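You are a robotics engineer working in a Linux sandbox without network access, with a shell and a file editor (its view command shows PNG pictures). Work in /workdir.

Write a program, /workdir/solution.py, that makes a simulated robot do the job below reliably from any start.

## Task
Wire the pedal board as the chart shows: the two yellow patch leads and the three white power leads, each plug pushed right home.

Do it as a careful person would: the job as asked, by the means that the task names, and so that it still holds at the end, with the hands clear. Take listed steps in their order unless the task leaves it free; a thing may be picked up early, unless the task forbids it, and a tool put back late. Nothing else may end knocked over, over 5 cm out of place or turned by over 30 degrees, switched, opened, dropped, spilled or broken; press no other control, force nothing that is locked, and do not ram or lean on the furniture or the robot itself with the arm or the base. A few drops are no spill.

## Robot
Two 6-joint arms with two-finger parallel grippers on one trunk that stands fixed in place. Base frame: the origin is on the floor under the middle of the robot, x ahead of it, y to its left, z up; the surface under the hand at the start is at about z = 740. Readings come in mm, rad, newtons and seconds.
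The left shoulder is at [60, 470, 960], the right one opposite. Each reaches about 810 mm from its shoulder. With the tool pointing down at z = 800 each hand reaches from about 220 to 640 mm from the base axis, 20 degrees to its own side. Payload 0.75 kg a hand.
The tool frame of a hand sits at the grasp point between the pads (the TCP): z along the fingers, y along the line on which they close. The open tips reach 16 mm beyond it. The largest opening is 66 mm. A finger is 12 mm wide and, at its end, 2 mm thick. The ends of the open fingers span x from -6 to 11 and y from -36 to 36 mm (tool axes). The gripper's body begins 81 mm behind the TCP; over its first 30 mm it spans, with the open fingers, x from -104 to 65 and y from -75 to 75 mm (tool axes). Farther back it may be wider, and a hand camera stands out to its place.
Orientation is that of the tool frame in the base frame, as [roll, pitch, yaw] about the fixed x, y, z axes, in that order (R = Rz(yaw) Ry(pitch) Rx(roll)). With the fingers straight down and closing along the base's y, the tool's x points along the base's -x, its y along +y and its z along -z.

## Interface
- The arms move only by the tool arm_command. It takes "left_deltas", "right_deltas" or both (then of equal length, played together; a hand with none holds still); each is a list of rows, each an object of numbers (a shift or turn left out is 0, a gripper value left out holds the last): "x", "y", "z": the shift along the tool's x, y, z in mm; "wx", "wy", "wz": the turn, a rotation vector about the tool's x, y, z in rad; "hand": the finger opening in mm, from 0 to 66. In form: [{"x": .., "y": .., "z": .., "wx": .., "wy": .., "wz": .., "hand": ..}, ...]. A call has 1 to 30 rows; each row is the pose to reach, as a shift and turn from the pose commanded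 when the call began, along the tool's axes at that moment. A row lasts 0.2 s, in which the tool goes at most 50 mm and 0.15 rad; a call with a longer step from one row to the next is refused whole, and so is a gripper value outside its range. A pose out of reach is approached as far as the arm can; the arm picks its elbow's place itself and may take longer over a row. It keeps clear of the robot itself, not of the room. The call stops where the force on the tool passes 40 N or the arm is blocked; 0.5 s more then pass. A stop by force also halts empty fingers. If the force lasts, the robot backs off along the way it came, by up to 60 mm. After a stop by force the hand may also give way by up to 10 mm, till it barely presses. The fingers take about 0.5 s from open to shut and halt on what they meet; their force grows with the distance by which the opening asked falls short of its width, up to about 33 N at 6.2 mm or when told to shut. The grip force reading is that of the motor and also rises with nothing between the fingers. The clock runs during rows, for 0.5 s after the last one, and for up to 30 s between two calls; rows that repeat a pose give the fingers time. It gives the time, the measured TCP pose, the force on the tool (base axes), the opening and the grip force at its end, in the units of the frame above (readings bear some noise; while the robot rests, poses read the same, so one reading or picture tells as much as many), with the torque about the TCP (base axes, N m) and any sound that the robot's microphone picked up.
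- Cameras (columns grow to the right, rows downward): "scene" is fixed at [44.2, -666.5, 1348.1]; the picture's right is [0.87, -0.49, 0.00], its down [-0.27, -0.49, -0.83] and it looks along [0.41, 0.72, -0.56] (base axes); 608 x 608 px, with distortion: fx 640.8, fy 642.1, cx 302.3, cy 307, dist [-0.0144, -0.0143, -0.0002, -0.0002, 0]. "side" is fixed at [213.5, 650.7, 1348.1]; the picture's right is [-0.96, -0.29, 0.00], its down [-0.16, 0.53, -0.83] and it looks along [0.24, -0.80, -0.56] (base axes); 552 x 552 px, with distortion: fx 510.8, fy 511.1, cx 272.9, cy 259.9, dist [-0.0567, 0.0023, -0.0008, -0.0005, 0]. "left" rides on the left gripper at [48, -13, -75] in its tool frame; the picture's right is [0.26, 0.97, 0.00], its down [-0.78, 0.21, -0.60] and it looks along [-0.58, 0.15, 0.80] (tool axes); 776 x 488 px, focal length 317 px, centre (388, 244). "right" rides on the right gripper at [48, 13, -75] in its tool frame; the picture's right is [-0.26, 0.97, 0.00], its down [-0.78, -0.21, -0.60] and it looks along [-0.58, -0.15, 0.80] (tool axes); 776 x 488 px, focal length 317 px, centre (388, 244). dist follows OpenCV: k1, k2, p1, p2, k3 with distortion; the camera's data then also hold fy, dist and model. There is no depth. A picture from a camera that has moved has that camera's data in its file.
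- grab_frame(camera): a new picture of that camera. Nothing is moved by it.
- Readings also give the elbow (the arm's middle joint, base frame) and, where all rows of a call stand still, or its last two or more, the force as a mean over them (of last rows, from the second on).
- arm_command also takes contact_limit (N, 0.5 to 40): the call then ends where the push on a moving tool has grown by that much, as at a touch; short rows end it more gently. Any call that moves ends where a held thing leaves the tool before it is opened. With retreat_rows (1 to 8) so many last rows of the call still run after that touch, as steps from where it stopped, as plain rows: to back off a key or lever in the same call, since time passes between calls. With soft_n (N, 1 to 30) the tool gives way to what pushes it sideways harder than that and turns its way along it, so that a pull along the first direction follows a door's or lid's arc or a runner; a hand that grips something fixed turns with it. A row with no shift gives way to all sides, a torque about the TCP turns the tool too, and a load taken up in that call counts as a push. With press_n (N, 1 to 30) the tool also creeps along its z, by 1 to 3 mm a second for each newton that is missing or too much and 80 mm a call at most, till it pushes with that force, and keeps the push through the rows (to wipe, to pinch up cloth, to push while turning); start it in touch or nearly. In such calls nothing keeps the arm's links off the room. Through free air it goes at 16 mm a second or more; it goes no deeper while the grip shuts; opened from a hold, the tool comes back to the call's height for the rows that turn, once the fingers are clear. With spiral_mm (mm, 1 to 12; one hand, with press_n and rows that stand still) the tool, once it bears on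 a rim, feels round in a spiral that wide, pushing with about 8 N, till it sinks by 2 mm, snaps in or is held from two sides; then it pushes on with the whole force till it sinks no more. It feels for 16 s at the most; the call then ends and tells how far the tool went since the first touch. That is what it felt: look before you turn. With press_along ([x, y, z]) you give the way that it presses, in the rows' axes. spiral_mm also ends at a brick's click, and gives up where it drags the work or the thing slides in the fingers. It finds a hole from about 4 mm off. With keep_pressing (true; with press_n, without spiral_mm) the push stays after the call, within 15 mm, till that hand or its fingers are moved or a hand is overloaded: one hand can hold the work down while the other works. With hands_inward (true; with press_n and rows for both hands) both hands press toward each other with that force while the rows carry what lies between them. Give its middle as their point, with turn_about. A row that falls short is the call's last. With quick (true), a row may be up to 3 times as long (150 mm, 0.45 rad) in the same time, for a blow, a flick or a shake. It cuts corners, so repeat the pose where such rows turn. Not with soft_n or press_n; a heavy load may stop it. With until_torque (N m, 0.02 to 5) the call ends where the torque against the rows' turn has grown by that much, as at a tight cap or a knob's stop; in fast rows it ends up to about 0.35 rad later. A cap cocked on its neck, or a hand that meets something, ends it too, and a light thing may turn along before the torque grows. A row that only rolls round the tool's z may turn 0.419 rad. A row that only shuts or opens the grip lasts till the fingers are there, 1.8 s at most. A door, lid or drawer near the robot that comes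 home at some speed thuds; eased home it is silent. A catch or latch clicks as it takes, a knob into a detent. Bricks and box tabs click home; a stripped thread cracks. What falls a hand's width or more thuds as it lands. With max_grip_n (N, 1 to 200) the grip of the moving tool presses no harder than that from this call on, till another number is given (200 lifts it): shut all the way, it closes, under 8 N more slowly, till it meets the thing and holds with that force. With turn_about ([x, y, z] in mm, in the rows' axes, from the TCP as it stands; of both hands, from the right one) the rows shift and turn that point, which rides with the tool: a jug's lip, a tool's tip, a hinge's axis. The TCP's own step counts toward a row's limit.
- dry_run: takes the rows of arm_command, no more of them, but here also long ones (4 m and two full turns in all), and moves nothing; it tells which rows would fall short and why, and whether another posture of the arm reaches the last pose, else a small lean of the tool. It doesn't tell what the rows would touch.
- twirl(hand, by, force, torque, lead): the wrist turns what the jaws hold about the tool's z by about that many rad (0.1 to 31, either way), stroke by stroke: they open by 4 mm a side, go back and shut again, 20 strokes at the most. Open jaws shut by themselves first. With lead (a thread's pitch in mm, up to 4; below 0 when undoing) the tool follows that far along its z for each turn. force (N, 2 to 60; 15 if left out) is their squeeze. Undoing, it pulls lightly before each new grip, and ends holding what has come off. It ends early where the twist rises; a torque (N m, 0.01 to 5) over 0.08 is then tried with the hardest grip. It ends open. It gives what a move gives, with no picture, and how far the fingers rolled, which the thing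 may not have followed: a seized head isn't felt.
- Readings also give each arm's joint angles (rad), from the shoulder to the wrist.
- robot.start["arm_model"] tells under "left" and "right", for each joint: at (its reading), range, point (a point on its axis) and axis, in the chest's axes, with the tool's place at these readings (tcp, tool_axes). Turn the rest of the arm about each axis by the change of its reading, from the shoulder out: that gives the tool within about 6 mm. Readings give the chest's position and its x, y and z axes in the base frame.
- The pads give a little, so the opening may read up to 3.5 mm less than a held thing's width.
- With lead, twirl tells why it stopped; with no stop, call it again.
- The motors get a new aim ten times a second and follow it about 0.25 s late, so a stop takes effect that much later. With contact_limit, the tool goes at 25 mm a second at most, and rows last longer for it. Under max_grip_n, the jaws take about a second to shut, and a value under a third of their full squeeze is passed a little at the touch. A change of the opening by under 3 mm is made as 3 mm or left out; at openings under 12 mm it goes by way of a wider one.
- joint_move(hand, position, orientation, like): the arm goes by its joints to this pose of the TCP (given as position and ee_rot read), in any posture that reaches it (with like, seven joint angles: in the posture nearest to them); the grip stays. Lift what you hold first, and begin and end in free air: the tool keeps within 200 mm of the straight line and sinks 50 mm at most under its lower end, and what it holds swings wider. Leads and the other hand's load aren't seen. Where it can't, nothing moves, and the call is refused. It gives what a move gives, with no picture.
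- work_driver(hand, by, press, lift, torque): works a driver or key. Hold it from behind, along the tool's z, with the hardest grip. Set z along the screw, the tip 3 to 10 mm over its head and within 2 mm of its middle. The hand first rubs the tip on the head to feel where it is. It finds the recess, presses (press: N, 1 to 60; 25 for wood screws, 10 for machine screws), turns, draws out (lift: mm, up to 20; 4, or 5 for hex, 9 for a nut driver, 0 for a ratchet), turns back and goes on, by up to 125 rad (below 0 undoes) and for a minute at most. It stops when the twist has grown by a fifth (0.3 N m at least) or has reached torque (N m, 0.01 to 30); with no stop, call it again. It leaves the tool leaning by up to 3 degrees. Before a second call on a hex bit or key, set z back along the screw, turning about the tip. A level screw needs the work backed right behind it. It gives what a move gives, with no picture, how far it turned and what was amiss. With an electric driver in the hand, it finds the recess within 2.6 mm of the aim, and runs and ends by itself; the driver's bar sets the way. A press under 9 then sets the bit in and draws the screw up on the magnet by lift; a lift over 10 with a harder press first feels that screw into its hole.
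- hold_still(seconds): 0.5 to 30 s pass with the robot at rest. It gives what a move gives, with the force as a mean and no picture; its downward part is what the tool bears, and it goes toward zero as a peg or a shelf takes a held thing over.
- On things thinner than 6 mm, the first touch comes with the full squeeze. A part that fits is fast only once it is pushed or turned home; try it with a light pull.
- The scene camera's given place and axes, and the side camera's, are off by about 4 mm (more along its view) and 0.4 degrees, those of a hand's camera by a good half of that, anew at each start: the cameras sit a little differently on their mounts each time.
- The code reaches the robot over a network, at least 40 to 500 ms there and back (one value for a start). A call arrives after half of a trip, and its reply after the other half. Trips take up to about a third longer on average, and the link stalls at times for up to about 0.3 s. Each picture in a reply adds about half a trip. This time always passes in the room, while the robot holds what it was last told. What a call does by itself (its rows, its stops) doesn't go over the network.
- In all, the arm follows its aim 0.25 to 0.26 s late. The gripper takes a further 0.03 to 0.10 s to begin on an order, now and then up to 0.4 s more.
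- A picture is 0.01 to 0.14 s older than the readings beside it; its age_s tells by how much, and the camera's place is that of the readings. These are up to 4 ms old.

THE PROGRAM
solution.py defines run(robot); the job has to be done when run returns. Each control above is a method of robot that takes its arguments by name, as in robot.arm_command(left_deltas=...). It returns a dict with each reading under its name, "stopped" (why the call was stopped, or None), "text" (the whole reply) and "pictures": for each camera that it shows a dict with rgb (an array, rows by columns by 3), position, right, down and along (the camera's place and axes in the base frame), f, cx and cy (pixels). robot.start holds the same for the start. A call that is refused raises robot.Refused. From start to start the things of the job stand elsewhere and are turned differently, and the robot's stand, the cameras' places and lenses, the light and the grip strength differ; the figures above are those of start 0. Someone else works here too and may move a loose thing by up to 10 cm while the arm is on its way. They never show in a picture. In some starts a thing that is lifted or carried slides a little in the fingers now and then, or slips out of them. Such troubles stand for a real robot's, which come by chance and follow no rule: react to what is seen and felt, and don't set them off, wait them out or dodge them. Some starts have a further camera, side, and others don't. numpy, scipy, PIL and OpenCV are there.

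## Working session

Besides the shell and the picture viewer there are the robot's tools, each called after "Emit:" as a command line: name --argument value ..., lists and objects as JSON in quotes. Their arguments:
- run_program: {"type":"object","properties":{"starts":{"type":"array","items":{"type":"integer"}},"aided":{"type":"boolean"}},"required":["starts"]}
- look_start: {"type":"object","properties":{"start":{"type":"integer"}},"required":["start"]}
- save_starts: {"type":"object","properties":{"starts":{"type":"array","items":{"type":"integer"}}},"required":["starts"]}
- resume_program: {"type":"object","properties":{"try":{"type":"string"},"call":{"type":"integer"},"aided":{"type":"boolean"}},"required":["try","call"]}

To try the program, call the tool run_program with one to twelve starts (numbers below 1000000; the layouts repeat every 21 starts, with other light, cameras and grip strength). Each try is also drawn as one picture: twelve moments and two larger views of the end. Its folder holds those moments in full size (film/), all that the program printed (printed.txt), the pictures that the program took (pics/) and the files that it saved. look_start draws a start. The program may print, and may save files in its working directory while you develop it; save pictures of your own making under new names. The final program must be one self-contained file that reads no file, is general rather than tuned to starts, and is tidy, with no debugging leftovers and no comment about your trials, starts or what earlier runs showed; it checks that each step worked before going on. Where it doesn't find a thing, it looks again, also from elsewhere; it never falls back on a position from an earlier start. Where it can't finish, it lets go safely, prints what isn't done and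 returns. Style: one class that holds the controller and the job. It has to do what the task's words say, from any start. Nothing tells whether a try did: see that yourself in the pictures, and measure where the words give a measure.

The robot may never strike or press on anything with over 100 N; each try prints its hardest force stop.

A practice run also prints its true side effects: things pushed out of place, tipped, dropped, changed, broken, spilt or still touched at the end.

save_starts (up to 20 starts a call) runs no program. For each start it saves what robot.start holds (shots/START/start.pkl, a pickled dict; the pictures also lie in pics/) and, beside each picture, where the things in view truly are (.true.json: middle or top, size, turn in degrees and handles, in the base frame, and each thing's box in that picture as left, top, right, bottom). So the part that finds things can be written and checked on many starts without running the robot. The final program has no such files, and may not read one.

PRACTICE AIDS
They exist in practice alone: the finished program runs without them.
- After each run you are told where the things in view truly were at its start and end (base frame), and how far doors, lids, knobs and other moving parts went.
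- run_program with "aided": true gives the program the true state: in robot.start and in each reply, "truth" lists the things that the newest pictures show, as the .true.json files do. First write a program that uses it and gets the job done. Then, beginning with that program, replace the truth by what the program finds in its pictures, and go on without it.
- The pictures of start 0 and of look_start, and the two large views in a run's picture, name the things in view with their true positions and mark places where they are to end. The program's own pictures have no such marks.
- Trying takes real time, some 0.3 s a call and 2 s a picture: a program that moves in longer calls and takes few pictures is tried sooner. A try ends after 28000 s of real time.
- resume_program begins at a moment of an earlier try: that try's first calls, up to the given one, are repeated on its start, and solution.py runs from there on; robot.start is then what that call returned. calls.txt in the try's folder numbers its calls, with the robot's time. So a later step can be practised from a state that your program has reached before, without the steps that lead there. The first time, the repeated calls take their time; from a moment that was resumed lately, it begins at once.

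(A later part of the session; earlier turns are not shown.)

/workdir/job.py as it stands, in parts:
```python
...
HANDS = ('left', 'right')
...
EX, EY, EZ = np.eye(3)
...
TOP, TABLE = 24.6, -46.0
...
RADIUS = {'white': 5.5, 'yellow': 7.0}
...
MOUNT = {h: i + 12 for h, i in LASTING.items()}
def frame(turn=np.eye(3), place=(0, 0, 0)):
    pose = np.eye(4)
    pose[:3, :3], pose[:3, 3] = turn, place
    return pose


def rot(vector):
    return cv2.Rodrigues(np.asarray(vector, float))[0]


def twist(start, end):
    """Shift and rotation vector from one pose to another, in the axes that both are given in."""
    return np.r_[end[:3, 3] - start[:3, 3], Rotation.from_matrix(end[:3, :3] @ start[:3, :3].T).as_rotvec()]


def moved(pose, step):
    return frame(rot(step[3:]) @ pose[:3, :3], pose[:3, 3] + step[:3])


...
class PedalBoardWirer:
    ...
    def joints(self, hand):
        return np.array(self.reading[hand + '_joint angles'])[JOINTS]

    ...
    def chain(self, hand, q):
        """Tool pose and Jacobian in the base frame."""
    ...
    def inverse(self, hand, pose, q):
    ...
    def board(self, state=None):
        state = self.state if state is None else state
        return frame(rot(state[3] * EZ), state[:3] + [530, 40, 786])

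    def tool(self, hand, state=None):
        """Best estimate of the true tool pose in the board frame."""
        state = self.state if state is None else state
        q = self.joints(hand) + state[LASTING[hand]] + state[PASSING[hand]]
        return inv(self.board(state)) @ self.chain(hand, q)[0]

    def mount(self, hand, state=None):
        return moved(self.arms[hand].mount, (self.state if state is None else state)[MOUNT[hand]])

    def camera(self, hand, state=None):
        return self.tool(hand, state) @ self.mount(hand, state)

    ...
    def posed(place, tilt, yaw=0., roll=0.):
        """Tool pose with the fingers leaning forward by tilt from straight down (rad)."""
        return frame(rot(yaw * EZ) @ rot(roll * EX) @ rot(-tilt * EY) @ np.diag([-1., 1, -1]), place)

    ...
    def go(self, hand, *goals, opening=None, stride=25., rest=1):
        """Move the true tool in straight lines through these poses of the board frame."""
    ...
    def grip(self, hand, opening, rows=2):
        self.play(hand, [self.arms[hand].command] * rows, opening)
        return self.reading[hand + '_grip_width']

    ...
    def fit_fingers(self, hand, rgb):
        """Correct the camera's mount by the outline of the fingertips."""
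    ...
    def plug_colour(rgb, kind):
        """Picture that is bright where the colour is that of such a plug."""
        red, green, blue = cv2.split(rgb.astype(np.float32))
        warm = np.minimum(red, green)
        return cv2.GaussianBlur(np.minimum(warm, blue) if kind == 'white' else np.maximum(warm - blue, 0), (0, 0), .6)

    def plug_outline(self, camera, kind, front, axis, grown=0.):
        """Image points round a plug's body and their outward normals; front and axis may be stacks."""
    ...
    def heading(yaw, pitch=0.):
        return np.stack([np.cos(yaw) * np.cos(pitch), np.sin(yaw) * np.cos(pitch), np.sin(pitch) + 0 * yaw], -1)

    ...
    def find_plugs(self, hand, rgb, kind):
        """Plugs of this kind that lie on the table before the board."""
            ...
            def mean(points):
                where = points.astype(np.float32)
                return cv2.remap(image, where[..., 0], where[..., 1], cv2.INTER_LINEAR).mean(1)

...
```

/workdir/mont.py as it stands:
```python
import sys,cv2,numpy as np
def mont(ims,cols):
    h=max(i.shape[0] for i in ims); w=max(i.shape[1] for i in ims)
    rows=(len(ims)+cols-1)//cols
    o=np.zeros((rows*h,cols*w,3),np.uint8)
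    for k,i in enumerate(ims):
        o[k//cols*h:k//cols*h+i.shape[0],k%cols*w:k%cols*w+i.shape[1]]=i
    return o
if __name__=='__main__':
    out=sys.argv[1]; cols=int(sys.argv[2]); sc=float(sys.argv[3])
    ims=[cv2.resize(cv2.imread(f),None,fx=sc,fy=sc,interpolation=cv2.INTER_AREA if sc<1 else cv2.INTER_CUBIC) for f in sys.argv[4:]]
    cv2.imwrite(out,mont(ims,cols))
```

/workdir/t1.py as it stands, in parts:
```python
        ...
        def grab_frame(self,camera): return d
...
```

View /workdir/tmp/a.png

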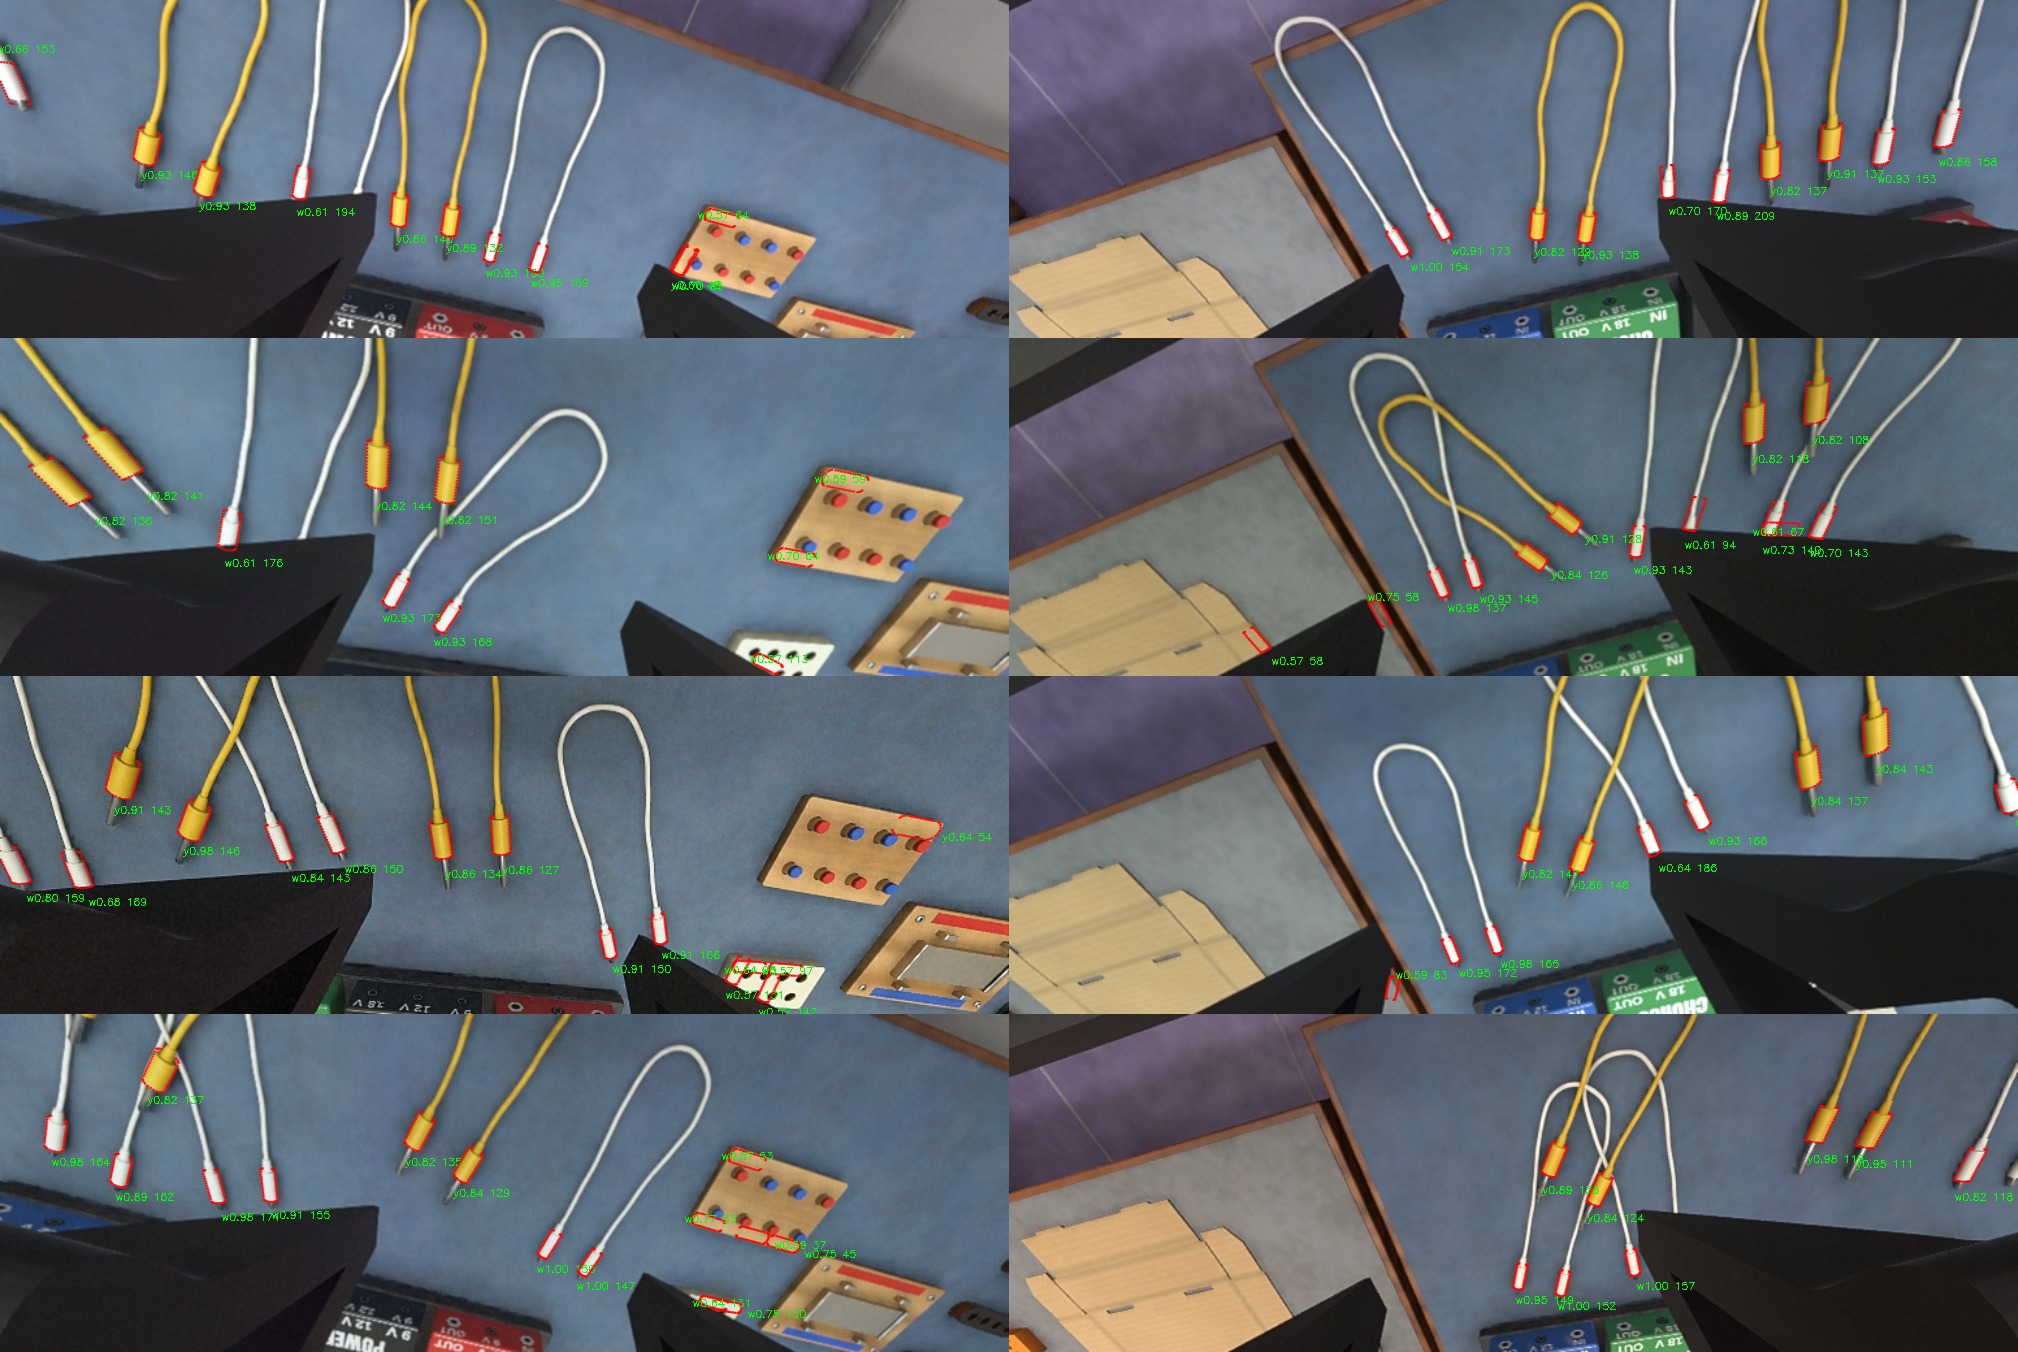

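```bash
cd /workdir && cat > dev.py <<'E'


# ======================= development harness =======================
import pickle, time, os, traceback
np.set_printoptions(linewidth=200, suppress=True, precision=1)
class Proxy:
    def __init__(self, robot):
        self.r = robot; self.start = robot.start; self.Refused = robot.Refused; self.log = []; self.n = 0
    def __getattr__(self, name):
        def call(**kw):
            out = getattr(self.r, name)(**kw); self.n += 1
            self.log.append((self.n, name, kw, {k: v for k, v in out.items() if k != 'pictures'}))
            if out.get('stopped'): print('  STOP', self.n, out['stopped'])
            if 'sound' in out.get('text', '') or 'click' in out.get('text', ''): print('  SOUND', self.n, [l for l in out['text'].split('\n') if 'sound' in l or 'click' in l])
            return out
        return call
class Dev(PedalBoardWirer):
    def look(self, hand, *a, **k):
        before = self.tool(hand)
        rgb = super().look(hand, *a, **k); self.rgb = rgb
        d = twist(before, self.tool(hand))
        print(f'  look {self.robot.n} {hand} m={self.matches} tcp', self.tool(hand)[:3, 3], 'corr', d[:3], d[3:] * 1000, 'board', self.state[:3], round(self.state[3] * 1000, 1))
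        self.robot.log[-1][3]['est'] = dict(hand=hand, camera=self.camera(hand), tool=self.tool(hand), state=self.state.copy(), mount=self.mount(hand), width=self.reading[hand + '_grip_width'])
        return rgb
    def fit_plug(self, camera, image, kind, guess, spread, reaches, *a, **k):
        out = super().fit_plug(camera, image, kind, guess, spread, reaches, *a, **k); pose, share = out[:2]
        if reaches[0] > 4:
            uv, n = self.plug_outline(camera, kind, pose[:3], self.heading(pose[3], pose[4]))
            c = np.int32(np.clip(uv.mean(0), [110, 110], [665, 377]))
            I = cv2.resize(self.rgb[c[1] - 110:c[1] + 110, c[0] - 110:c[0] + 110, ::-1], None, fx=3, fy=3, interpolation=cv2.INTER_CUBIC)
            for u in (uv - c + 110.5) * 3 - .5: cv2.circle(I, np.int32(u * 16), 20, (0, 0, 255), -1, cv2.LINE_AA, 4)
            I = np.ascontiguousarray(I[::-1, ::-1]); cv2.putText(I, f'{self.robot.n} {share:.2f}', (5, 25), 0, .9, (0, 255, 0), 2)
            cv2.imwrite(f'fit{self.robot.n:03d}.jpg', I)
            print('   fit', kind, pose[:3], np.degrees(pose[3:]), round(share, 2))
        return out
    def save(self, name):
        d = {k: v for k, v in self.__dict__.items() if k not in ('robot', 'rgb')}
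        pickle.dump(d, open(f'ck_{name}.pkl', 'wb')); print('CHECKPOINT', name, 'call', self.robot.n)
    @classmethod
    def load(cls, robot, path, n):
        j = cls.__new__(cls); j.__dict__.update(pickle.load(open(path, 'rb'))); j.robot = robot; robot.n = n
        return j
    def show(self, hand, tag=''):
        r = self.reading
        print(tag, self.robot.n, 'tcp', self.tool(hand)[:3, 3], 'F', r[hand + '_contact_force'], 'w', r[hand + '_grip_width'], r[hand + '_grasp_force'], 'lag', (self.inverse(hand, self.arms[hand].command, self.joints(hand))[0] - self.joints(hand)) * 1000)
def run(robot):
    p = Proxy(robot); t = time.time()
    try: experiment(p)
    except Exception: traceback.print_exc(); print(traceback.format_exc())
    pickle.dump(p.log, open('log.pkl', 'wb')); print('real', round(time.time() - t), 'calls', p.n)
E
cat > e1.py <<'E'
def experiment(robot):
    j = Dev(robot); h = 'left'; T = np.radians(40)
    for k in HANDS: print(j.fit_fingers(k, robot.start['pictures'][k]['rgb']))
    j.go('right', inv(j.board()) @ j.posed([330, -400, 1000], 0), stride=45)
    j.look(h, search=True)
    j.go(h, j.posed([-150, 170, 160], 0)); rgb = j.look(h, 10)
    P = [p for k in RADIUS for p in j.find_plugs(h, rgb, k) if p.share > .78 and p.score > 90]
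    for p in P: print(p.kind, p.pose[:3], np.degrees(p.pose[3]).round(1), p.share, p.score)
    j.go(h, j.posed([-110, 140, 100], T / 2), opening=30); rgb = j.look(h, 10); print(j.fit_fingers(h, rgb), j.state[MOUNT[h]])
    j.go(h, j.posed([-80, 140, 50], T)); j.look(h, 10)
    p = max([p for p in P if p.kind == 'yellow'], key=lambda p: p.pose[1]); pose = p.pose
    def grasp(pose, up):
        back = 15 + 16 * np.sin(T) - 8.3 * np.cos(T)
        at = pose[:3] - back * j.heading(pose[3]); at[2] = TABLE + 16 * np.cos(T) + 8.3 * np.sin(T) + up
        return j.posed(at, T, pose[3])
    for up in (35, 18, 8, 3, .5, -2, -5):
        j.go(h, grasp(pose, up), stride=10); j.show(h, f'up {up}'); rgb = j.look(h)
        print('   miss', twist(grasp(pose, up), j.tool(h))[:3])
        pose, sh = j.fit_plug(j.camera(h), j.plug_colour(rgb, p.kind), p.kind, pose, [3, 3, 1, .1, .02], (12, 6, 3, 2))
    j.go(h, grasp(pose, 0), stride=10)
    print(j.grip(h, 0, 4)); j.show(h); rgb = j.look(h)
    pose, sh = j.fit_plug(j.camera(h), j.plug_colour(rgb, p.kind), p.kind, pose, [2, 2, 2, .05, .1], (8, 4, 2))
    def inhand(pose): return inv(j.tool(h)) @ frame(rot(pose[3] * EZ) @ rot(-pose[4] * EY), pose[:3])
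    def measure(G):
        rgb = j.look(h); W = j.tool(h) @ G
        guess = np.r_[W[:3, 3], np.arctan2(W[1, 0], W[0, 0]), np.arcsin(W[2, 0])]
        pose, sh = j.fit_plug(j.camera(h), j.plug_colour(rgb, p.kind), p.kind, guess, [2, 2, 2, .05, .1], (8, 4, 2))
        G = inhand(pose); print('   inhand', G[:3, 3], G[:3, 0] * 100); return G
    G = inhand(pose); print('   inhand', G[:3, 3], G[:3, 0] * 100)
    j.go(h, moved(j.tool(h), np.r_[0, 0, 50, 0, 0, 0]), stride=10); j.show(h); G = measure(G)
    for x in (-55, -45, -38, -35):
        j.go(h, frame(place=[x, 155, 0]) @ inv(G), stride=10); j.show(h); G = measure(G)
    j.save('pre')
    robot.grab_frame(camera='side'); robot.grab_frame(camera='scene')
    for x in range(-32, 25, 4):
        j.go(h, frame(place=[x, 155, 0]) @ inv(G), stride=10); j.show(h, f'x {x}'); measure(G)
    print(j.reading['text'])
    robot.grab_frame(camera='side'); robot.grab_frame(camera='scene')
E
cat job.py dev.py e1.py > solution.py
```

```text
(no output)
```

Emit:
run_program --starts '[0]' --aided true

```text
start 0: the program ran to its end; ended at 66 s after 69 calls; force stops 2, the hardest at 40 N; side effects: pb lead1 a is still touched; picture: runs/006_start0/film.png
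truly, at the start (base frame, mm): yellow patch lead middle [341.0, 82.0, 743.0]; yellow patch plug middle [450.0, 112.0, 747.0], turned 93.0 degrees; yellow patch plug middle [453.0, 64.0, 747.0], turned 93.0 degrees; yellow patch lead middle [357.0, -93.0, 743.0]; yellow patch plug middle [469.0, -107.0, 747.0], turned 70.0 degrees; yellow patch plug middle [453.0, -152.0, 747.0], turned 70.0 degrees; white power lead middle [346.0, 178.0, 742.0]; white power plug middle [456.0, 205.0, 745.0], turned 92.0 degrees; white power plug middle [457.0, 157.0, 745.0], turned 92.0 degrees; white power lead middle [342.0, 14.0, 742.0]; white power plug middle [455.0, 22.0, 745.0], turned 82.0 degrees; white power plug middle [448.0, -25.0, 745.0], turned 82.0 degrees; white power lead middle [311.0, -277.0, 742.0]; white power plug middle [418.0, -241.0, 745.0], turned 96.0 degrees; white power plug middle [423.0, -289.0, 745.0], turned 96.0 degrees; red-tipped pole piece middle [380.0, 355.0, 754.0], turned -90.0 degrees
truly, at the end (base frame, mm): yellow patch lead middle [386.0, 116.0, 757.0]; yellow patch plug middle [509.0, 122.0, 786.0], turned 91.0 degrees; yellow patch plug middle [469.0, 47.0, 747.0], turned 72.0 degrees; yellow patch lead middle [357.0, -93.0, 743.0]; yellow patch plug middle [469.0, -107.0, 747.0], turned 70.0 degrees; yellow patch plug middle [453.0, -152.0, 747.0], turned 70.0 degrees; white power lead middle [346.0, 178.0, 742.0]; white power plug middle [456.0, 205.0, 745.0], turned 92.0 degrees; white power plug middle [457.0, 157.0, 746.0], turned 92.0 degrees; white power lead middle [342.0, 14.0, 742.0]; white power plug middle [455.0, 22.0, 745.0], turned 82.0 degrees; white power plug middle [448.0, -25.0, 745.0], turned 82.0 degrees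; white power lead middle [311.0, -277.0, 742.0]; white power plug middle [418.0, -241.0, 745.0], turned 96.0 degrees; white power plug middle [423.0, -289.0, 745.0], turned 96.0 degrees; pedal board middle [581.0, -33.0, 782.0], turned -90.0 degrees
truly, parts that move: brown flat box left front ear turns from 90 (shut) to 0 (open) degrees: -0 at the start, -0 to -0 on the way, -0 at the end
 fit yellow [-15.3 156.   -3.4] [1.2 2.7] 0.89
   inhand [-3.5  0.6 15.3] [-79.4   3.2  60.7]
x 8 58 tcp [-28.6 155.5   6.1] F [-10.9, 8.3, 7.5] w 12.3 32.8 lag [-35.5  26.5 -60.  -15.1 -33.9 -56.1]
  look 59 left m=4 tcp [-28.4 155.    6.9] corr [ 0.2 -0.5  0.8] [-1.1 -1.2 -1.1] board [  1.7 -69.8   3.6] 3.8
   fit yellow [-16.2 155.5  -2.5] [1.1 2.4] 0.93
   inhand [-3.4  0.4 15. ] [-79.5   1.9  60.7]
x 12 60 tcp [-28.  155.3   6.8] F [-18.0, 11.2, 11.1] w 12.3 32.8 lag [-40.7  33.9 -71.4 -21.5 -35.4 -64.9]
  look 61 left m=4 tcp [-28.3 154.9   6.9] corr [-0.3 -0.3  0. ] [-0.6  0.3 -0. ] board [  2.9 -68.5   3.8] 6.4
   fit yellow [-16.3 155.4  -2.4] [1.2 2.3] 0.91
   inhand [-3.3  0.4 14.8] [-79.5   2.1  60.6]
x 16 62 tcp [-28.1 153.8   6.7] F [-24.1, 16.0, 14.5] w 12.5 33.1 lag [-47.4  37.4 -72.7 -34.9 -44.2 -47. ]
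  look 63 left m=3 tcp [-28.2 154.8   6.6] corr [-0.   1.  -0.1] [ 0.2 -1.3  1.6] board [ 15.5 -57.6   4.5] 30.2
   fit yellow [-16.2 155.4  -2.7] [1.1 2.7] 0.89
   inhand [-3.5  0.5 14.7] [-80.5   2.1  59.3]
x 20 64 tcp [-25.4 155.4   3.7] F [-26.6, 17.0, 12.9] w 12.5 32.7 lag [-48.4  37.3 -81.6 -35.7 -51.2 -54.3]
  look 65 left m=3 tcp [-25.2 154.8   4.4] corr [ 0.2 -0.6  0.7] [-1.1 -0.9 -1.3] board [ 14.1 -58.4   4.6] 28.2
   fit yellow [-15.9 155.5  -2.8] [1.4 3. ] 0.89
   inhand [-2.7  0.6 11.5] [-80.9   3.3  58.7]
x 24 66 tcp [-14.  154.5   0.7] F [-10.5, 6.8, 2.4] w 10.0 33.0 lag [-38.8  25.4 -68.9 -27.2 -32.3 -44.4]
  look 67 left m=4 tcp [-13.5 154.5   0.7] corr [0.5 0.1 0. ] [-1.1  0.   0.9] board [ 12.6 -59.7   4.6] 25.8
   fit yellow [  0.1 157.2 -12.5] [-0.  -0.4] 0.25
   inhand [-2.1  2.7 18.8] [-76.9   2.2  63.9]
t: 65.0
left_position: [509.4, 115.8, 788.5]
left_ee_rot: [3.096, 0.687, 3.049]
left_contact_force: [-10.5, 6.8, 2.4]
left_moment: [0.07, -0.06, 0.11]
left_grip_width: 10.0
left_grasp_force: 33.0
left_joint angles: [0.829, 0.756, 0.0, 1.522, -0.986, 0.581, 1.524]
left_elbow: [228.0, 287.0, 1138.0]
right_position: [328.3, -402.1, 1003.6]
right_ee_rot: [3.131, 0.016, -3.138]
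right_contact_force: [0.5, 0.4, 0.6]
right_moment: [-0.03, 0.04, 0.04]
right_grip_width: 66.0
right_grasp_force: 0.1
right_joint angles: [0.244, -0.262, 0.0, 2.04, 0.007, 1.346, 0.237]
right_elbow: [40.1, -475.1, 1265.0]
left joints allow a turn about the tool's z of: [4.538, -1.396]
chest position: [-0.1, 0.2, 959.8]
chest axes: [[1.0, 0.0, 0.0002], [0.0, 1.0, -0.0001], [-0.0002, 0.0001, 1.0]]
stops so far: 2, the hardest at 40 N
real 110 calls 69
```

```bash
cd /workdir && head -120 runs/006_start0/printed.txt; ls runs/006_start0 runs/006_start0/pics; python mont.py tmp/a.png 5 0.55 $(ls runs/006_start0/fit*.jpg | sed -n '1p;3p;7,9p;13,17p;21,22p;26,28p')
```

```text
0.8888888888888888
0.8611111111111112
  look 2 left m=15 tcp [-204.1  161.7  256.3] corr [-2.  71.6 -5.5] [-1.5 -4.4 23.8] board [  0.4 -78.    1.5] -22.7
  look 4 left m=13 tcp [-145.6  168.7  165. ] corr [4.8 0.1 3.3] [-5.8 13.7  3.5] board [ -7.4 -79.    1.5] -24.7
white [-55.3 189.7 -40.5] 1.9 0.9318181818181818 184.48254
white [-64.2   5.4 -40.5] 351.5 0.8636363636363636 186.68452
white [-56.7 237.7 -40.5] 1.9 0.9090909090909091 173.57219
yellow [-52.5 -76.  -39.1] 339.8 0.9772727272727273 149.76659
yellow [ -68.7 -121.   -39.1] 339.8 0.9090909090909091 157.16231
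yellow [-72.5 144.8 -39. ] 3.2 0.8636363636363636 147.00818
  look 6 left m=13 tcp [-109.3  140.6  100. ] corr [ 1.5 -0.8  1.3] [-4.7 -0.1  5.9] board [ -9.4 -79.3   4.1] -24.6
0.3472222222222222 [-0.6 -1.8  3.4 -0.  -0.  -0. ]
  look 8 left m=12 tcp [-80.8 141.3  49.6] corr [ 0.6  1.5 -0.5] [-1.9  1.7  2.6] board [ -8.3 -79.4   4.1] -18.7
up 35 9 tcp [-92.3 143.6   6.3] F [-0.7, 0.8, 1.0] w 30.0 0.1 lag [  1.7   8.6   5.2 -11.6  -3.5  10.9]
  look 10 left m=4 tcp [-92.  143.6   6.8] corr [0.3 0.  0.5] [-0.5  0.3  0.1] board [ -9.  -78.9   4.1] -18.0
   miss [-0.6 -0.1  0.2]
   fit yellow [-70.6 145.  -40.9] [ 4.2 -2. ] 1.0
up 18 11 tcp [-89.2 142.1 -10.1] F [-1.8, 2.1, 2.0] w 30.0 0.1 lag [ 1.7  7.4 -1.9 -5.4 -1.7  6.5]
  look 12 left m=4 tcp [-89.4 142.9 -10.2] corr [-0.1  0.7 -0.2] [0.8 2.  1.8] board [ -6.8 -77.6   2.4] -13.4
   miss [ 0.1 -0.7  0.2]
   fit yellow [-70.  145.1 -40.9] [ 4.3 -1.6] 1.0
up 8 13 tcp [-89.5 143.  -20.1] F [-2.6, 2.7, 2.0] w 30.0 0.0 lag [  1.7   8.6  -2.5 -11.8  -3.1  12.2]
  look 14 left m=4 tcp [-89.1 142.3 -19.2] corr [ 0.4 -0.7  1. ] [-1.3 -1.3 -1.2] board [ -6.8 -76.3   3.2] -12.1
   miss [-0.2 -1.4  1.2]
   fit yellow [-69.8 145.2 -40.7] [ 4.3 -1. ] 1.0
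up 3 15 tcp [-87.9 143.3 -24.1] F [-2.0, 3.0, 1.6] w 30.0 0.0 lag [ -1.8  10.7  -0.4 -10.7  -1.4   8.1]
  look 16 left m=4 tcp [-88.1 144.1 -25. ] corr [-0.2  0.8 -0.9] [1.2 0.8 0.9] board [  0.1 -71.4   2.5] 0.2
   miss [0.6 0.3 0.4]
   fit yellow [-70.  145.  -40.4] [ 4.4 -0.8] 1.0
up 0.5 17 tcp [-88.1 141.6 -27.1] F [-1.3, 2.0, 0.6] w 30.0 0.0 lag [ 1.4  7.9  2.4 -9.8 -1.4 10.3]
  look 18 left m=4 tcp [-87.6 141.5 -26.2] corr [ 0.5 -0.2  0.9] [-0.9 -0.6  0.3] board [  0.2 -70.6   2.5] 1.6
   miss [ 1.3 -2.1  1.7]
   fit yellow [-70.5 144.9 -40.4] [ 4.3 -0.6] 1.0
up -2 19 tcp [-87.6 142.4 -28.5] F [0.9, -1.0, 2.2] w 30.0 0.2 lag [ 1.5  9.  10.9 -7.3 -5.4  6.6]
  look 20 left m=4 tcp [-87.5 142.4 -28.4] corr [ 0.  -0.   0.1] [-0.1 -0.2  0. ] board [  0.2 -70.5   2.5] 1.9
   miss [ 1.8 -1.1  2. ]
   fit yellow [-69.9 145.2 -40.4] [ 4.3 -0.6] 1.0
up -5 21 tcp [-87.6 142.  -28.7] F [-3.9, 4.5, 11.6] w 30.6 2.1 lag [ -0.5  14.8   8.9  -4.7 -10.6   8.8]
  look 22 left m=4 tcp [-87.5 142.  -28.5] corr [ 0.1 -0.   0.2] [-0.1 -0.2  0.1] board [  0.5 -70.2   2.4] 2.6
   miss [ 1.3 -1.9  4.9]
   fit yellow [-69.8 145.2 -40.3] [ 4.4 -0.6] 1.0
12.3
 24 tcp [-88.1 143.4 -26.9] F [2.1, -3.6, 0.8] w 12.3 33.0 lag [ -0.8 -16.4   9.  -11.   -2.   11.4]
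  look 25 left m=3 tcp [-87.8 143.9 -27.6] corr [ 0.3  0.6 -0.8] [1.3 0.9 1.4] board [ -2.2 -72.2   3.4] -2.9
   fit yellow [-71.2 145.7 -39.5] [ 5.6 -1.6] 0.95
   inhand [-5.3  0.5 19.8] [-75.2   2.   65.9]
 26 tcp [-86.9 144.5  21.6] F [2.1, -3.0, -4.0] w 12.3 33.0 lag [  1.2 -24.    8.6  -0.4   0.5  -0. ]
  look 27 left m=3 tcp [-87.  143.6  22.4] corr [-0.1 -0.9  0.8] [-2.3  0.4 -2.1] board [ -2.4 -72.1   2.5] -2.2
   fit yellow [-70.8 145.5  10.6] [ 6.1 -2.1] 0.95
   inhand [-5.1  0.5 19.5] [-74.7   2.8  66.4]
 28 tcp [-73.1 154.   11.4] F [0.3, -0.9, 1.6] w 12.3 33.2 lag [ -6.6   8.4   8.5 -11.3  -7.9   6.9]
  look 29 left m=4 tcp [-73.1 154.2  10.7] corr [-0.1  0.2 -0.6] [ 0.9 -0.4  0.3] board [ -2.7 -73.2   2.5] -3.4
   fit yellow [-56.4 154.3  -0.4] [0.2 0.2] 0.95
   inhand [-5.1  0.5 19.5] [-74.9   2.9  66.1]
 30 tcp [-62.3 156.2  10.2] F [-2.6, 2.4, 2.3] w 12.3 33.2 lag [-3.6  7.9 -1.3 -7.4 -8.2  2.4]
  look 31 left m=3 tcp [-62.  156.5  10.2] corr [0.3 0.3 0. ] [ 0.1 -0.8  0.8] board [ -2.5 -73.5   2.6] -3.7
   fit yellow [-45.4 156.6  -1. ] [0.1 0. ] 0.91
   inhand [-5.1  0.4 19.3] [-75.2   2.4  65.9]
 32 tcp [-55.9 155.6   9.2] F [-2.5, 2.0, 0.4] w 12.3 33.2 lag [ -5.    6.6  -6.    3.6  -6.2 -10.6]
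  look 33 left m=4 tcp [-55.9 155.    9.6] corr [-0.1 -0.6  0.4] [-0.9 -0.1 -1.4] board [ -2.7 -73.2   2.6] -3.1
   fit yellow [-39.5 155.1  -1.6] [0.1 0.1] 0.95
   inhand [-5.   0.4 19.2] [-75.4   2.4  65.7]
 34 tcp [-51.9 154.7   9.4] F [-3.1, 3.3, 1.2] w 12.3 33.0 lag [ -5.6   4.6  -5.5  10.7  -3.4 -15.1]
  look 35 left m=4 tcp [-52.  155.1   9.1] corr [-0.   0.4 -0.3] [0.8 0.3 0.7] board [ -2.4 -73.2   2.5] -3.1
   fit yellow [-35.7 155.2  -2. ] [-0.1  0. ] 0.89
   inhand [-4.9  0.4 19.1] [-75.3   2.4  65.7]
CHECKPOINT pre call 35
x -32 38 tcp [-48.  156.4  10.5] F [-1.8, 3.7, 0.8] w 12.3 32.7 lag [ -1.7   7.   -7.    2.9   5.  -10.7]
  look 39 left m=0 tcp [-48.  156.4  10.5] corr [0. 0. 0.] [0. 0. 0.] board [ -2.4 -73.2   2.5] -3.1
   fit yellow [-31.6 156.6  -0.8] [0.3 0. ] 0.91
   inhand [-5.   0.4 19.2] [-75.5   2.5  65.5]
x -28 40 tcp [-44.4 155.   10.9] F [-2.6, 3.6, 1.0] w 12.3 33.3 lag [-3.3  6.1 -4.9  0.1  2.5 -5.9]
  look 41 left m=0 tcp [-44.4 155.   10.9] corr [0. 0. 0.] [0. 0. 0.] board [ -2.4 -73.2   2.5] -3.1
   fit yellow [-28.  155.1  -0.4] [-0.  -0.1] 0.91
   inhand [-5.   0.4 19.2] [-75.4   2.3  65.7]
x -24 42 tcp [-40.9 156.3  10.2] F [-3.2, 2.5, -0.1] w 12.3 33.6 lag [-2.9  6.3 -6.9 -4.   0.5 -6. ]
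  look 43 left m=4 tcp [-40.9 155.8  10.4] corr [ 0.  -0.5  0.2] [ 0.2 -0.5 -2. ] board [ -2.7 -73.1   2.5] -2.4
   fit yellow [-24.2 156.   -0.9] [ 0.2 -0. ] 0.89
   inhand [-5.2  0.4 19.5] [-75.5   2.3  65.5]
x -20 44 tcp [-36.7 155.4  10.2] F [-3.3, 3.8, 0.6] w 12.3 33.0 lag [ -1.7   5.6  -3.  -19.2  -5.3  12. ]
  look 45 left m=4 tcp [-36.4 155.7  10.5] corr [0.4 0.4 0.3] [ 0.4 -1.5  0.4] board [ -1.9 -73.1   2.8] -2.3
   fit yellow [-19.9 155.9  -0.9] [ 0.2 -0.5] 0.93
   inhand [-5.   0.5 19.3] [-75.2   2.7  65.8]
x -16 46 tcp [-33.9 155.8  10.1] F [-6.7, 7.2, 2.8] w 12.3 32.7 lag [ -2.9   7.1  -6.9 -21.5  -6.6  10.9]
  look 47 left m=4 tcp [-34.  155.7  10.3] corr [-0.1 -0.1  0.1] [-0.3 -0.2  0.1] board [ -1.8 -73.    2.9] -2.4
   fit yellow [-17.3 155.9  -1.1] [0.4 0.1] 0.93
   inhand [-5.2  0.5 19.5] [-76.    2.3  65. ]
x -12 48 tcp [-32.9 155.8   8.9] F [-15.8, 11.0, 7.4] w 12.3 33.0 lag [ -9.8   7.5 -12.7 -21.  -15.6 -14.3]
  look 49 left m=4 tcp [-33.3 155.3   9.2] corr [-0.4 -0.5  0.3] [-0.6 -0.2 -1. ] board [ -1.8 -73.    3. ] -2.5
   fit yellow [-17.  155.7  -1.9] [1.  1.5] 0.91
   inhand [-5.1  0.5 19. ] [-77.5   2.8  63.1]
x -8 50 tcp [-32.6 154.8   9. ] F [-25.5, 17.1, 12.9] w 12.6 33.0 lag [-17.3  12.1 -22.6 -30.  -23.2 -18.2]
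  look 51 left m=4 tcp [-33.1 154.9   8.8] corr [-0.4  0.1 -0.3] [ 0.7  0.3 -0. ] board [  3.3 -68.2   3.3] 7.3
   fit yellow [-16.9 155.3  -2.1] [1.2 2.2] 0.93
   inhand [-5.2  0.5 18.8] [-78.4   3.2  62. ]
  STOP 52 stopped in row 3 (left hand): the force on the tool passed its limit at 40 N (the readings are from after the stop); the commanded pose is now the measured one
x -4 52 tcp [-32.7 154.8   8.9] F [-2.6, 2.9, 5.3] w 12.6 33.3 lag [ 0.5  0.5  0.1  1.6 -0.3 -3.1]
  look 53 left m=4 tcp [-32.7 154.9   8.5] corr [-0.   0.1 -0.4] [ 1.1  0.1 -0.6] board [  2.  -69.5   3.4] 4.8
   fit yellow [-17.1 155.5  -2.3] [1.5 2.6] 0.93
   inhand [-5.   0.5 18.3] [-79.1   3.4  61.1]
  STOP 54 stopped in row 3 (left hand): the force on the tool passed its limit at 40 N (the readings are from after the stop); the commanded pose is now the measured one
x 0 54 tcp [-29.4 154.6   6.4] F [0.9, -1.6, 2.5] w 12.5 32.6 lag [-0.3 -0.6  0.7 -0.9 -0.3  1.3]
  look 55 left m=4 tcp [-28.9 154.9   6.8] corr [0.6 0.3 0.5] [-1.  -1.1  1.3] board [  1.7 -70.    3.5] 3.6
   fit yellow [-16.3 155.4  -2.6] [1.2 2.6] 0.89
   inhand [-3.5  0.5 15.3] [-79.3   2.5  60.9]
x 4 56 tcp [-27.9 155.4   6.1] F [-30.1, 21.1, 12.3] w 12.6 33.1 lag [-26.2  18.4 -47.2 -20.2 -27.7 -36.7]
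  look 57 left m=2 tcp [-27.9 155.4   6.1] corr [0. 0. 0.] [0. 0. 0.] board [  1.7 -70.    3.5] 3.6
   fit yellow [-15.3 156.   -3.4] [1.2 2.7] 0.89
   inhand [-3.5  0.6 15.3] [-79.4   3.2  60.7]
x 8 58 tcp [-28.6 155.5   6.1] F [-10.9, 8.3, 7.5] w 12.3 32.8 lag [-35.5  26.5 -60.  -15.1 -33.9 -56.1]
  look 59 left m=4 tcp [-28.4 155.    6.9] corr [ 0.2 -0.5  0.8] [-1.1 -1.2 -1.1] board [  1.7 -69.8   3.6] 3.8
   fit yellow [-16.2 155.5  -2.5] [1.1 2.4] 0.93
   inhand [-3.4  0.4 15. ] [-79.5   1.9  60.7]
x 12 60 tcp [-28.  155.3   6.8] F [-18.0, 11.2, 11.1] w 12.3 32.8 lag [-40.7  33.9 -71.4 -21.5 -35.4 -64.9]
  look 61 left m=4 tcp [-28.3 154.9   6.9] corr [-0.3 -0.3  0. ] [-0.6  0.3 -0. ] board [  2.9 -68.5   3.8] 6.4
   fit yellow [-16.3 155.4  -2.4] [1.2 2.3] 0.91
   inhand [-3.3  0.4 14.8] [-79.5   2.1  60.6]
x 16 62 tcp [-28.1 153.8   6.7] F [-24.1, 16.0, 14.5] w 12.5 33.1 lag [-47.4  37.4 -72.7 -34.9 -44.2 -47. ]
  look 63 left m=3 tcp [-28.2 154.8   6.6] corr [-0.   1.  -0.1] [ 0.2 -1.3  1.6] board [ 15.5 -57.6   4.5] 30.2
   fit yellow [-16.2 155.4  -2.7] [1.1 2.7] 0.89
runs/006_start0:
calls.txt
ck_pre.pkl
film
film.png
fit010.jpg
fit012.jpg
fit014.jpg
fit016.jpg
fit018.jpg
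fit020.jpg
fit022.jpg
fit025.jpg
fit027.jpg
fit029.jpg
fit031.jpg
fit033.jpg
fit035.jpg
fit039.jpg
fit041.jpg
fit043.jpg
fit045.jpg
fit047.jpg
fit049.jpg
fit051.jpg
fit053.jpg
fit055.jpg
fit057.jpg
fit059.jpg
fit061.jpg
fit063.jpg
fit065.jpg
fit067.jpg
log.pkl
pics
printed.txt
solution.py

runs/006_start0/pics:
000_left.json
000_left.png
000_right.json
000_right.png
000_scene.json
000_scene.png
000_side.json
000_side.png
002_left.json
002_left.png
005_left.json
005_left.png
007_left.json
007_left.png
010_left.json
010_left.png
012_left.json
012_left.png
014_left.json
014_left.png
017_left.json
017_left.png
019_left.json
019_left.png
021_left.json
021_left.png
023_left.json
023_left.png
026_left.json
026_left.png
029_left.json
029_left.png
032_left.json
032_left.png
034_left.json
034_left.png
036_left.json
036_left.png
039_left.json
039_left.png
041_left.json
041_left.png
042_side.json
042_side.png
043_scene.json
043_scene.png
045_left.json
045_left.png
047_left.json
047_left.png
049_left.json
049_left.png
052_left.json
052_left.png
054_left.json
054_left.png
056_left.json
056_left.png
058_left.json
058_left.png
061_left.json
061_left.png
063_left.json
063_left.png
065_left.json
065_left.png
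068_left.json
068_left.png
070_left.json
070_left.png
072_left.json
072_left.png
075_left.json
075_left.png
077_left.json
077_left.png
078_side.json
078_side.png
079_scene.json
079_scene.png
```

View /workdir/tmp/a.png

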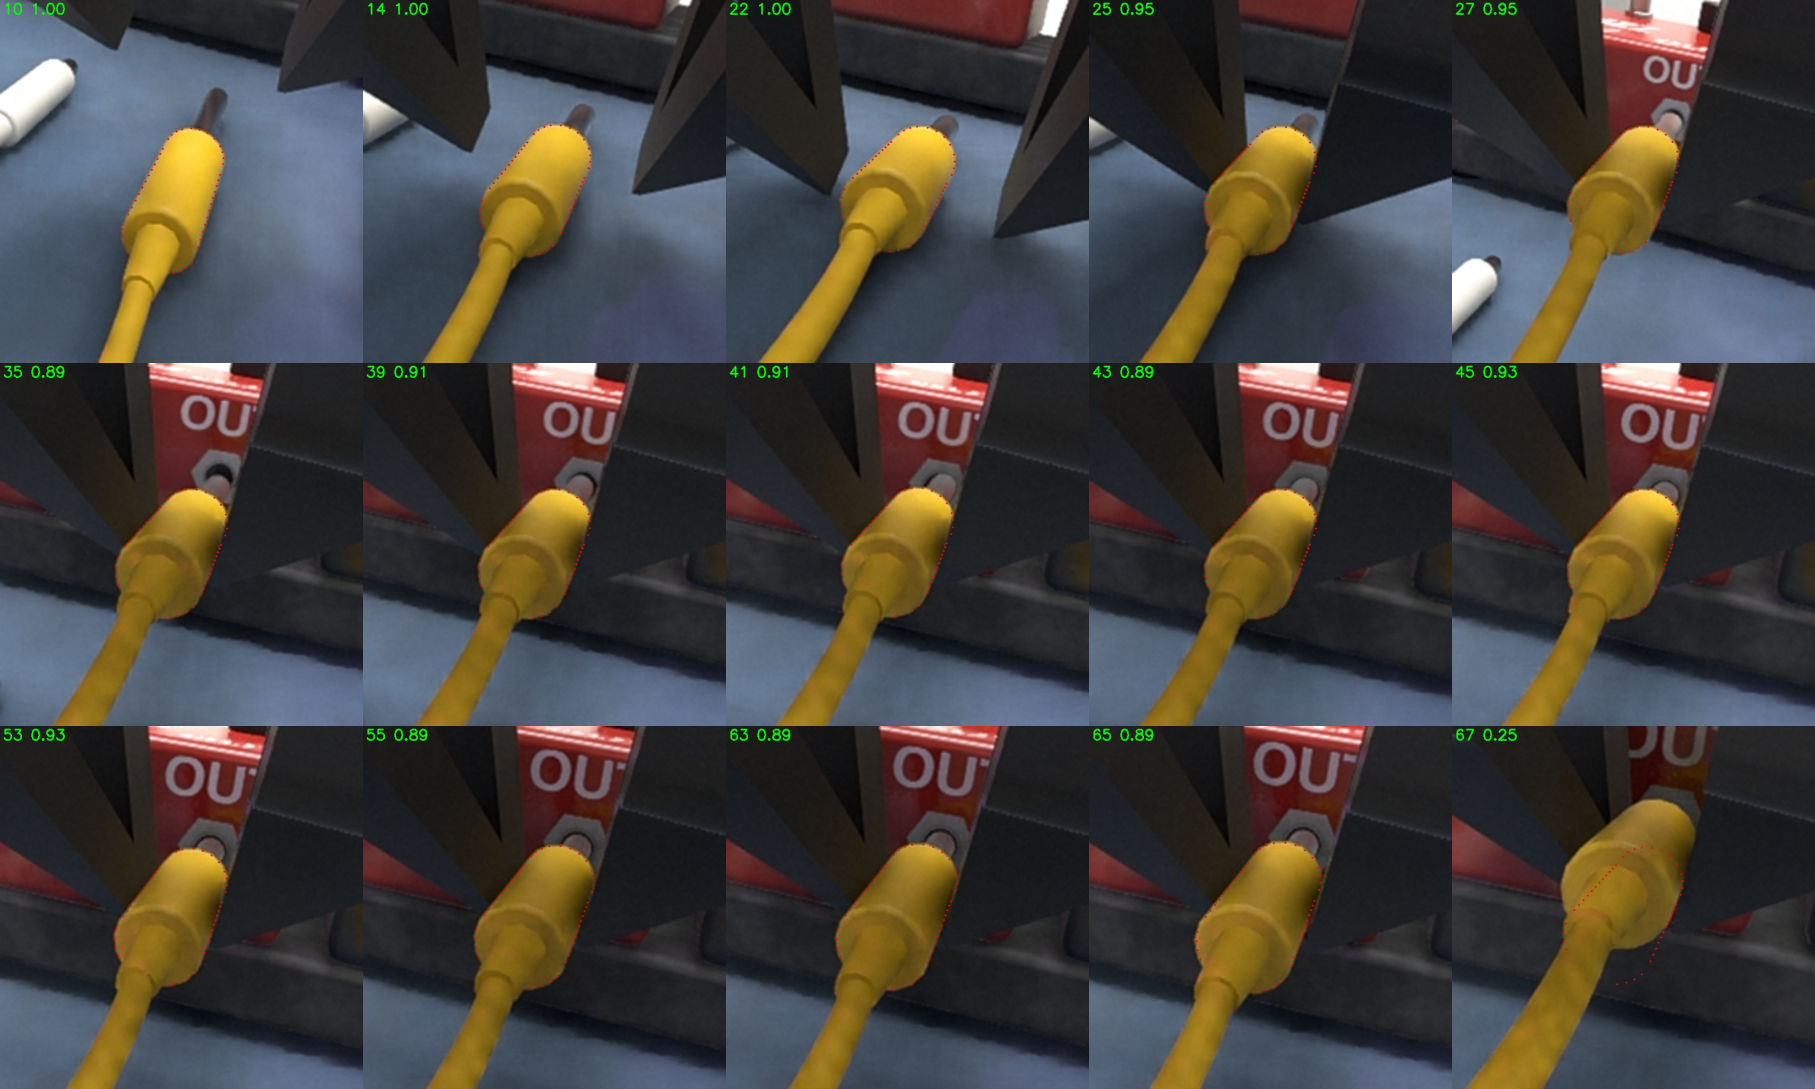

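```bash
cd /workdir && cat > a4.py <<'E'
import pickle,numpy as np,sys
from job import *
np.set_printoptions(linewidth=200,suppress=True,precision=2)
log=pickle.load(open('runs/006_start0/log.pkl','rb'))
d=pickle.load(open('shots/0/start.pkl','rb'))
class R: start=d
j=PedalBoardWirer(R())
for n,name,kw,out in log:
    if name=='arm_command' and n>=44:
        j.reading=out;T,J=j.chain('left',j.joints('left'));J[:3]/=1000
        print(n,out['t'],len(kw['left_deltas']),np.array(list(kw['left_deltas'][-1].values())),j.joints('left')*1000,'tau',J.T@np.r_[out['left_contact_force'],out['left_moment']],out['left_moment'],[l for l in out['text'].split('\n') if not l.startswith(('left_','right_','chest','t:','left joints','stops so'))])
print(J)
for n,name,kw,out in log:
    if 'truth' in out and n in(36,37,68,69): print(n,[ (t['name'],t['centre'],t.get('yaw'),t.get('tilt')) for t in out['truth'] if 'board' in t['name'] or ('plug' in t['name'] and t['centre'][2]>760)])
E
python a4.py; python - <<'E'
import cv2
from mont import mont
a=[cv2.resize(cv2.imread(f'/workdir/runs/006_start0/pics/{n}.png')[y:y+200,x:x+260],None,fx=3.5,fy=3.5,interpolation=cv2.INTER_CUBIC) for n,x,y in(('078_side',60,130),('079_scene',200,200))]
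cv2.imwrite('/workdir/tmp/a.png',mont(a,2))
E
```

```text
44 44.5 2 [-3.13 -1.23  2.66  0.01 -0.   -0.  ] [  866.   688.  1632. -1087.   571.  1667.] tau [-0.54  0.53  1.65  0.29  0.79  0.02] [0.08, -0.03, 0.09] []
46 46.0 2 [-3.08 -0.33  2.43  0.   -0.   -0.01] [  862.   693.  1623. -1082.   571.  1665.] tau [-0.72  0.07  2.63  0.45  1.3  -0.01] [0.01, 0.0, 0.0] []
48 47.5 2 [-3.58  0.17  2.94  0.   -0.    0.01] [  862.   700.  1614. -1077.   579.  1663.] tau [ 0.66 -0.98  4.34  1.06  2.05  0.12] [0.03, 0.01, 0.19] []
50 49.0 2 [-4.99 -0.51  2.99  0.   -0.01  0.01] [  862.   703.  1607. -1068.   583.  1651.] tau [ 1.06 -2.01  6.71  1.78  3.55  0.3 ] [0.24, 0.09, 0.6] []
52 50.7 3 [-5.89 -1.2   2.47  0.01 -0.01  0.01] [  862.   705.  1600. -1054.   590.  1639.] tau [-0.4  -2.27 -0.26 -0.13  0.68  0.02] [0.05, -0.05, 0.07] ['stopped in row 3 (left hand): the force on the tool passed its limit at 40 N (the readings are from after the stop); the commanded pose is now the measured one']
54 52.5 3 [-18.41  -2.31  10.45   0.03  -0.03   0.02] [  857.   716.  1585. -1044.   590.  1627.] tau [ 0.33 -1.65 -1.38 -0.25 -0.22  0.02] [0.03, 0.01, 0.05] ['stopped in row 3 (left hand): the force on the tool passed its limit at 40 N (the readings are from after the stop); the commanded pose is now the measured one']
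56 54.3 3 [-18.83  -2.73   9.47   0.03  -0.03   0.03] [  853.   717.  1585. -1042.   583.  1616.] tau [ 0.94 -0.6   9.06  2.15  4.34  0.23] [0.28, 0.1, 0.53] []
58 56.8 4 [-2.6   1.26  3.36  0.    0.01 -0.01] [  853.   716.  1583. -1026.   586.  1616.] tau [ 0.12 -1.86  2.47  0.45  1.75  0.01] [0.14, -0.08, 0.13] []
60 58.7 4 [-3.56  0.77  3.15 -0.   -0.01  0.01] [  852.   717.  1580. -1021.   588.  1609.] tau [ 1.06 -2.55  3.93  1.05  2.52  0.19] [0.23, 0.06, 0.43] []
62 60.6 4 [-2.44  0.64  2.86 -0.    0.   -0.  ] [ 852.  721. 1566. -990.  597. 1571.] tau [ 1.29 -3.23  5.48  1.37  3.31  0.16] [0.11, 0.12, 0.29] []
64 62.8 5 [-4.33 -1.71  3.46  0.   -0.01  0.01] [ 848.  733. 1552. -984.  602. 1552.] tau [ 1.78 -1.9   6.82  1.64  3.47  0.09] [0.1, 0.11, 0.19] []
66 65.0 5 [-3.29  1.67  4.55 -0.   -0.    0.  ] [ 829.  756. 1522. -986.  581. 1524.] tau [0.56 0.74 3.48 0.74 1.42 0.04] [0.07, -0.06, 0.11] []
[[-0.35 -0.12 -0.24 -0.08  0.01  0.  ]
 [-0.45  0.13  0.26  0.    0.2   0.  ]
 [-0.   -0.56 -0.32 -0.07  0.    0.  ]
 [ 0.    0.74  0.74 -0.51  0.77 -0.63]
 [ 0.    0.68  0.68  0.56 -0.03  0.01]
 [-1.    0.    0.    0.65  0.63  0.77]]
36 [('yellow patch plug', [486.0, 122.0, 785.0], 88.0, 91), ('pedal board', [581.0, -33.0, 782.0], -90.0, 0)]
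37 [('yellow patch plug', [486.0, 122.0, 785.0], 88.0, 91), ('pedal board', [581.0, -33.0, 782.0], -90.0, 0)]
68 [('yellow patch plug', [509.0, 122.0, 786.0], 91.0, 89), ('pedal board', [581.0, -33.0, 782.0], -90.0, 0)]
69 [('yellow patch plug', [509.0, 122.0, 786.0], 91.0, 89), ('pedal board', [581.0, -33.0, 782.0], -90.0, 0)]
```

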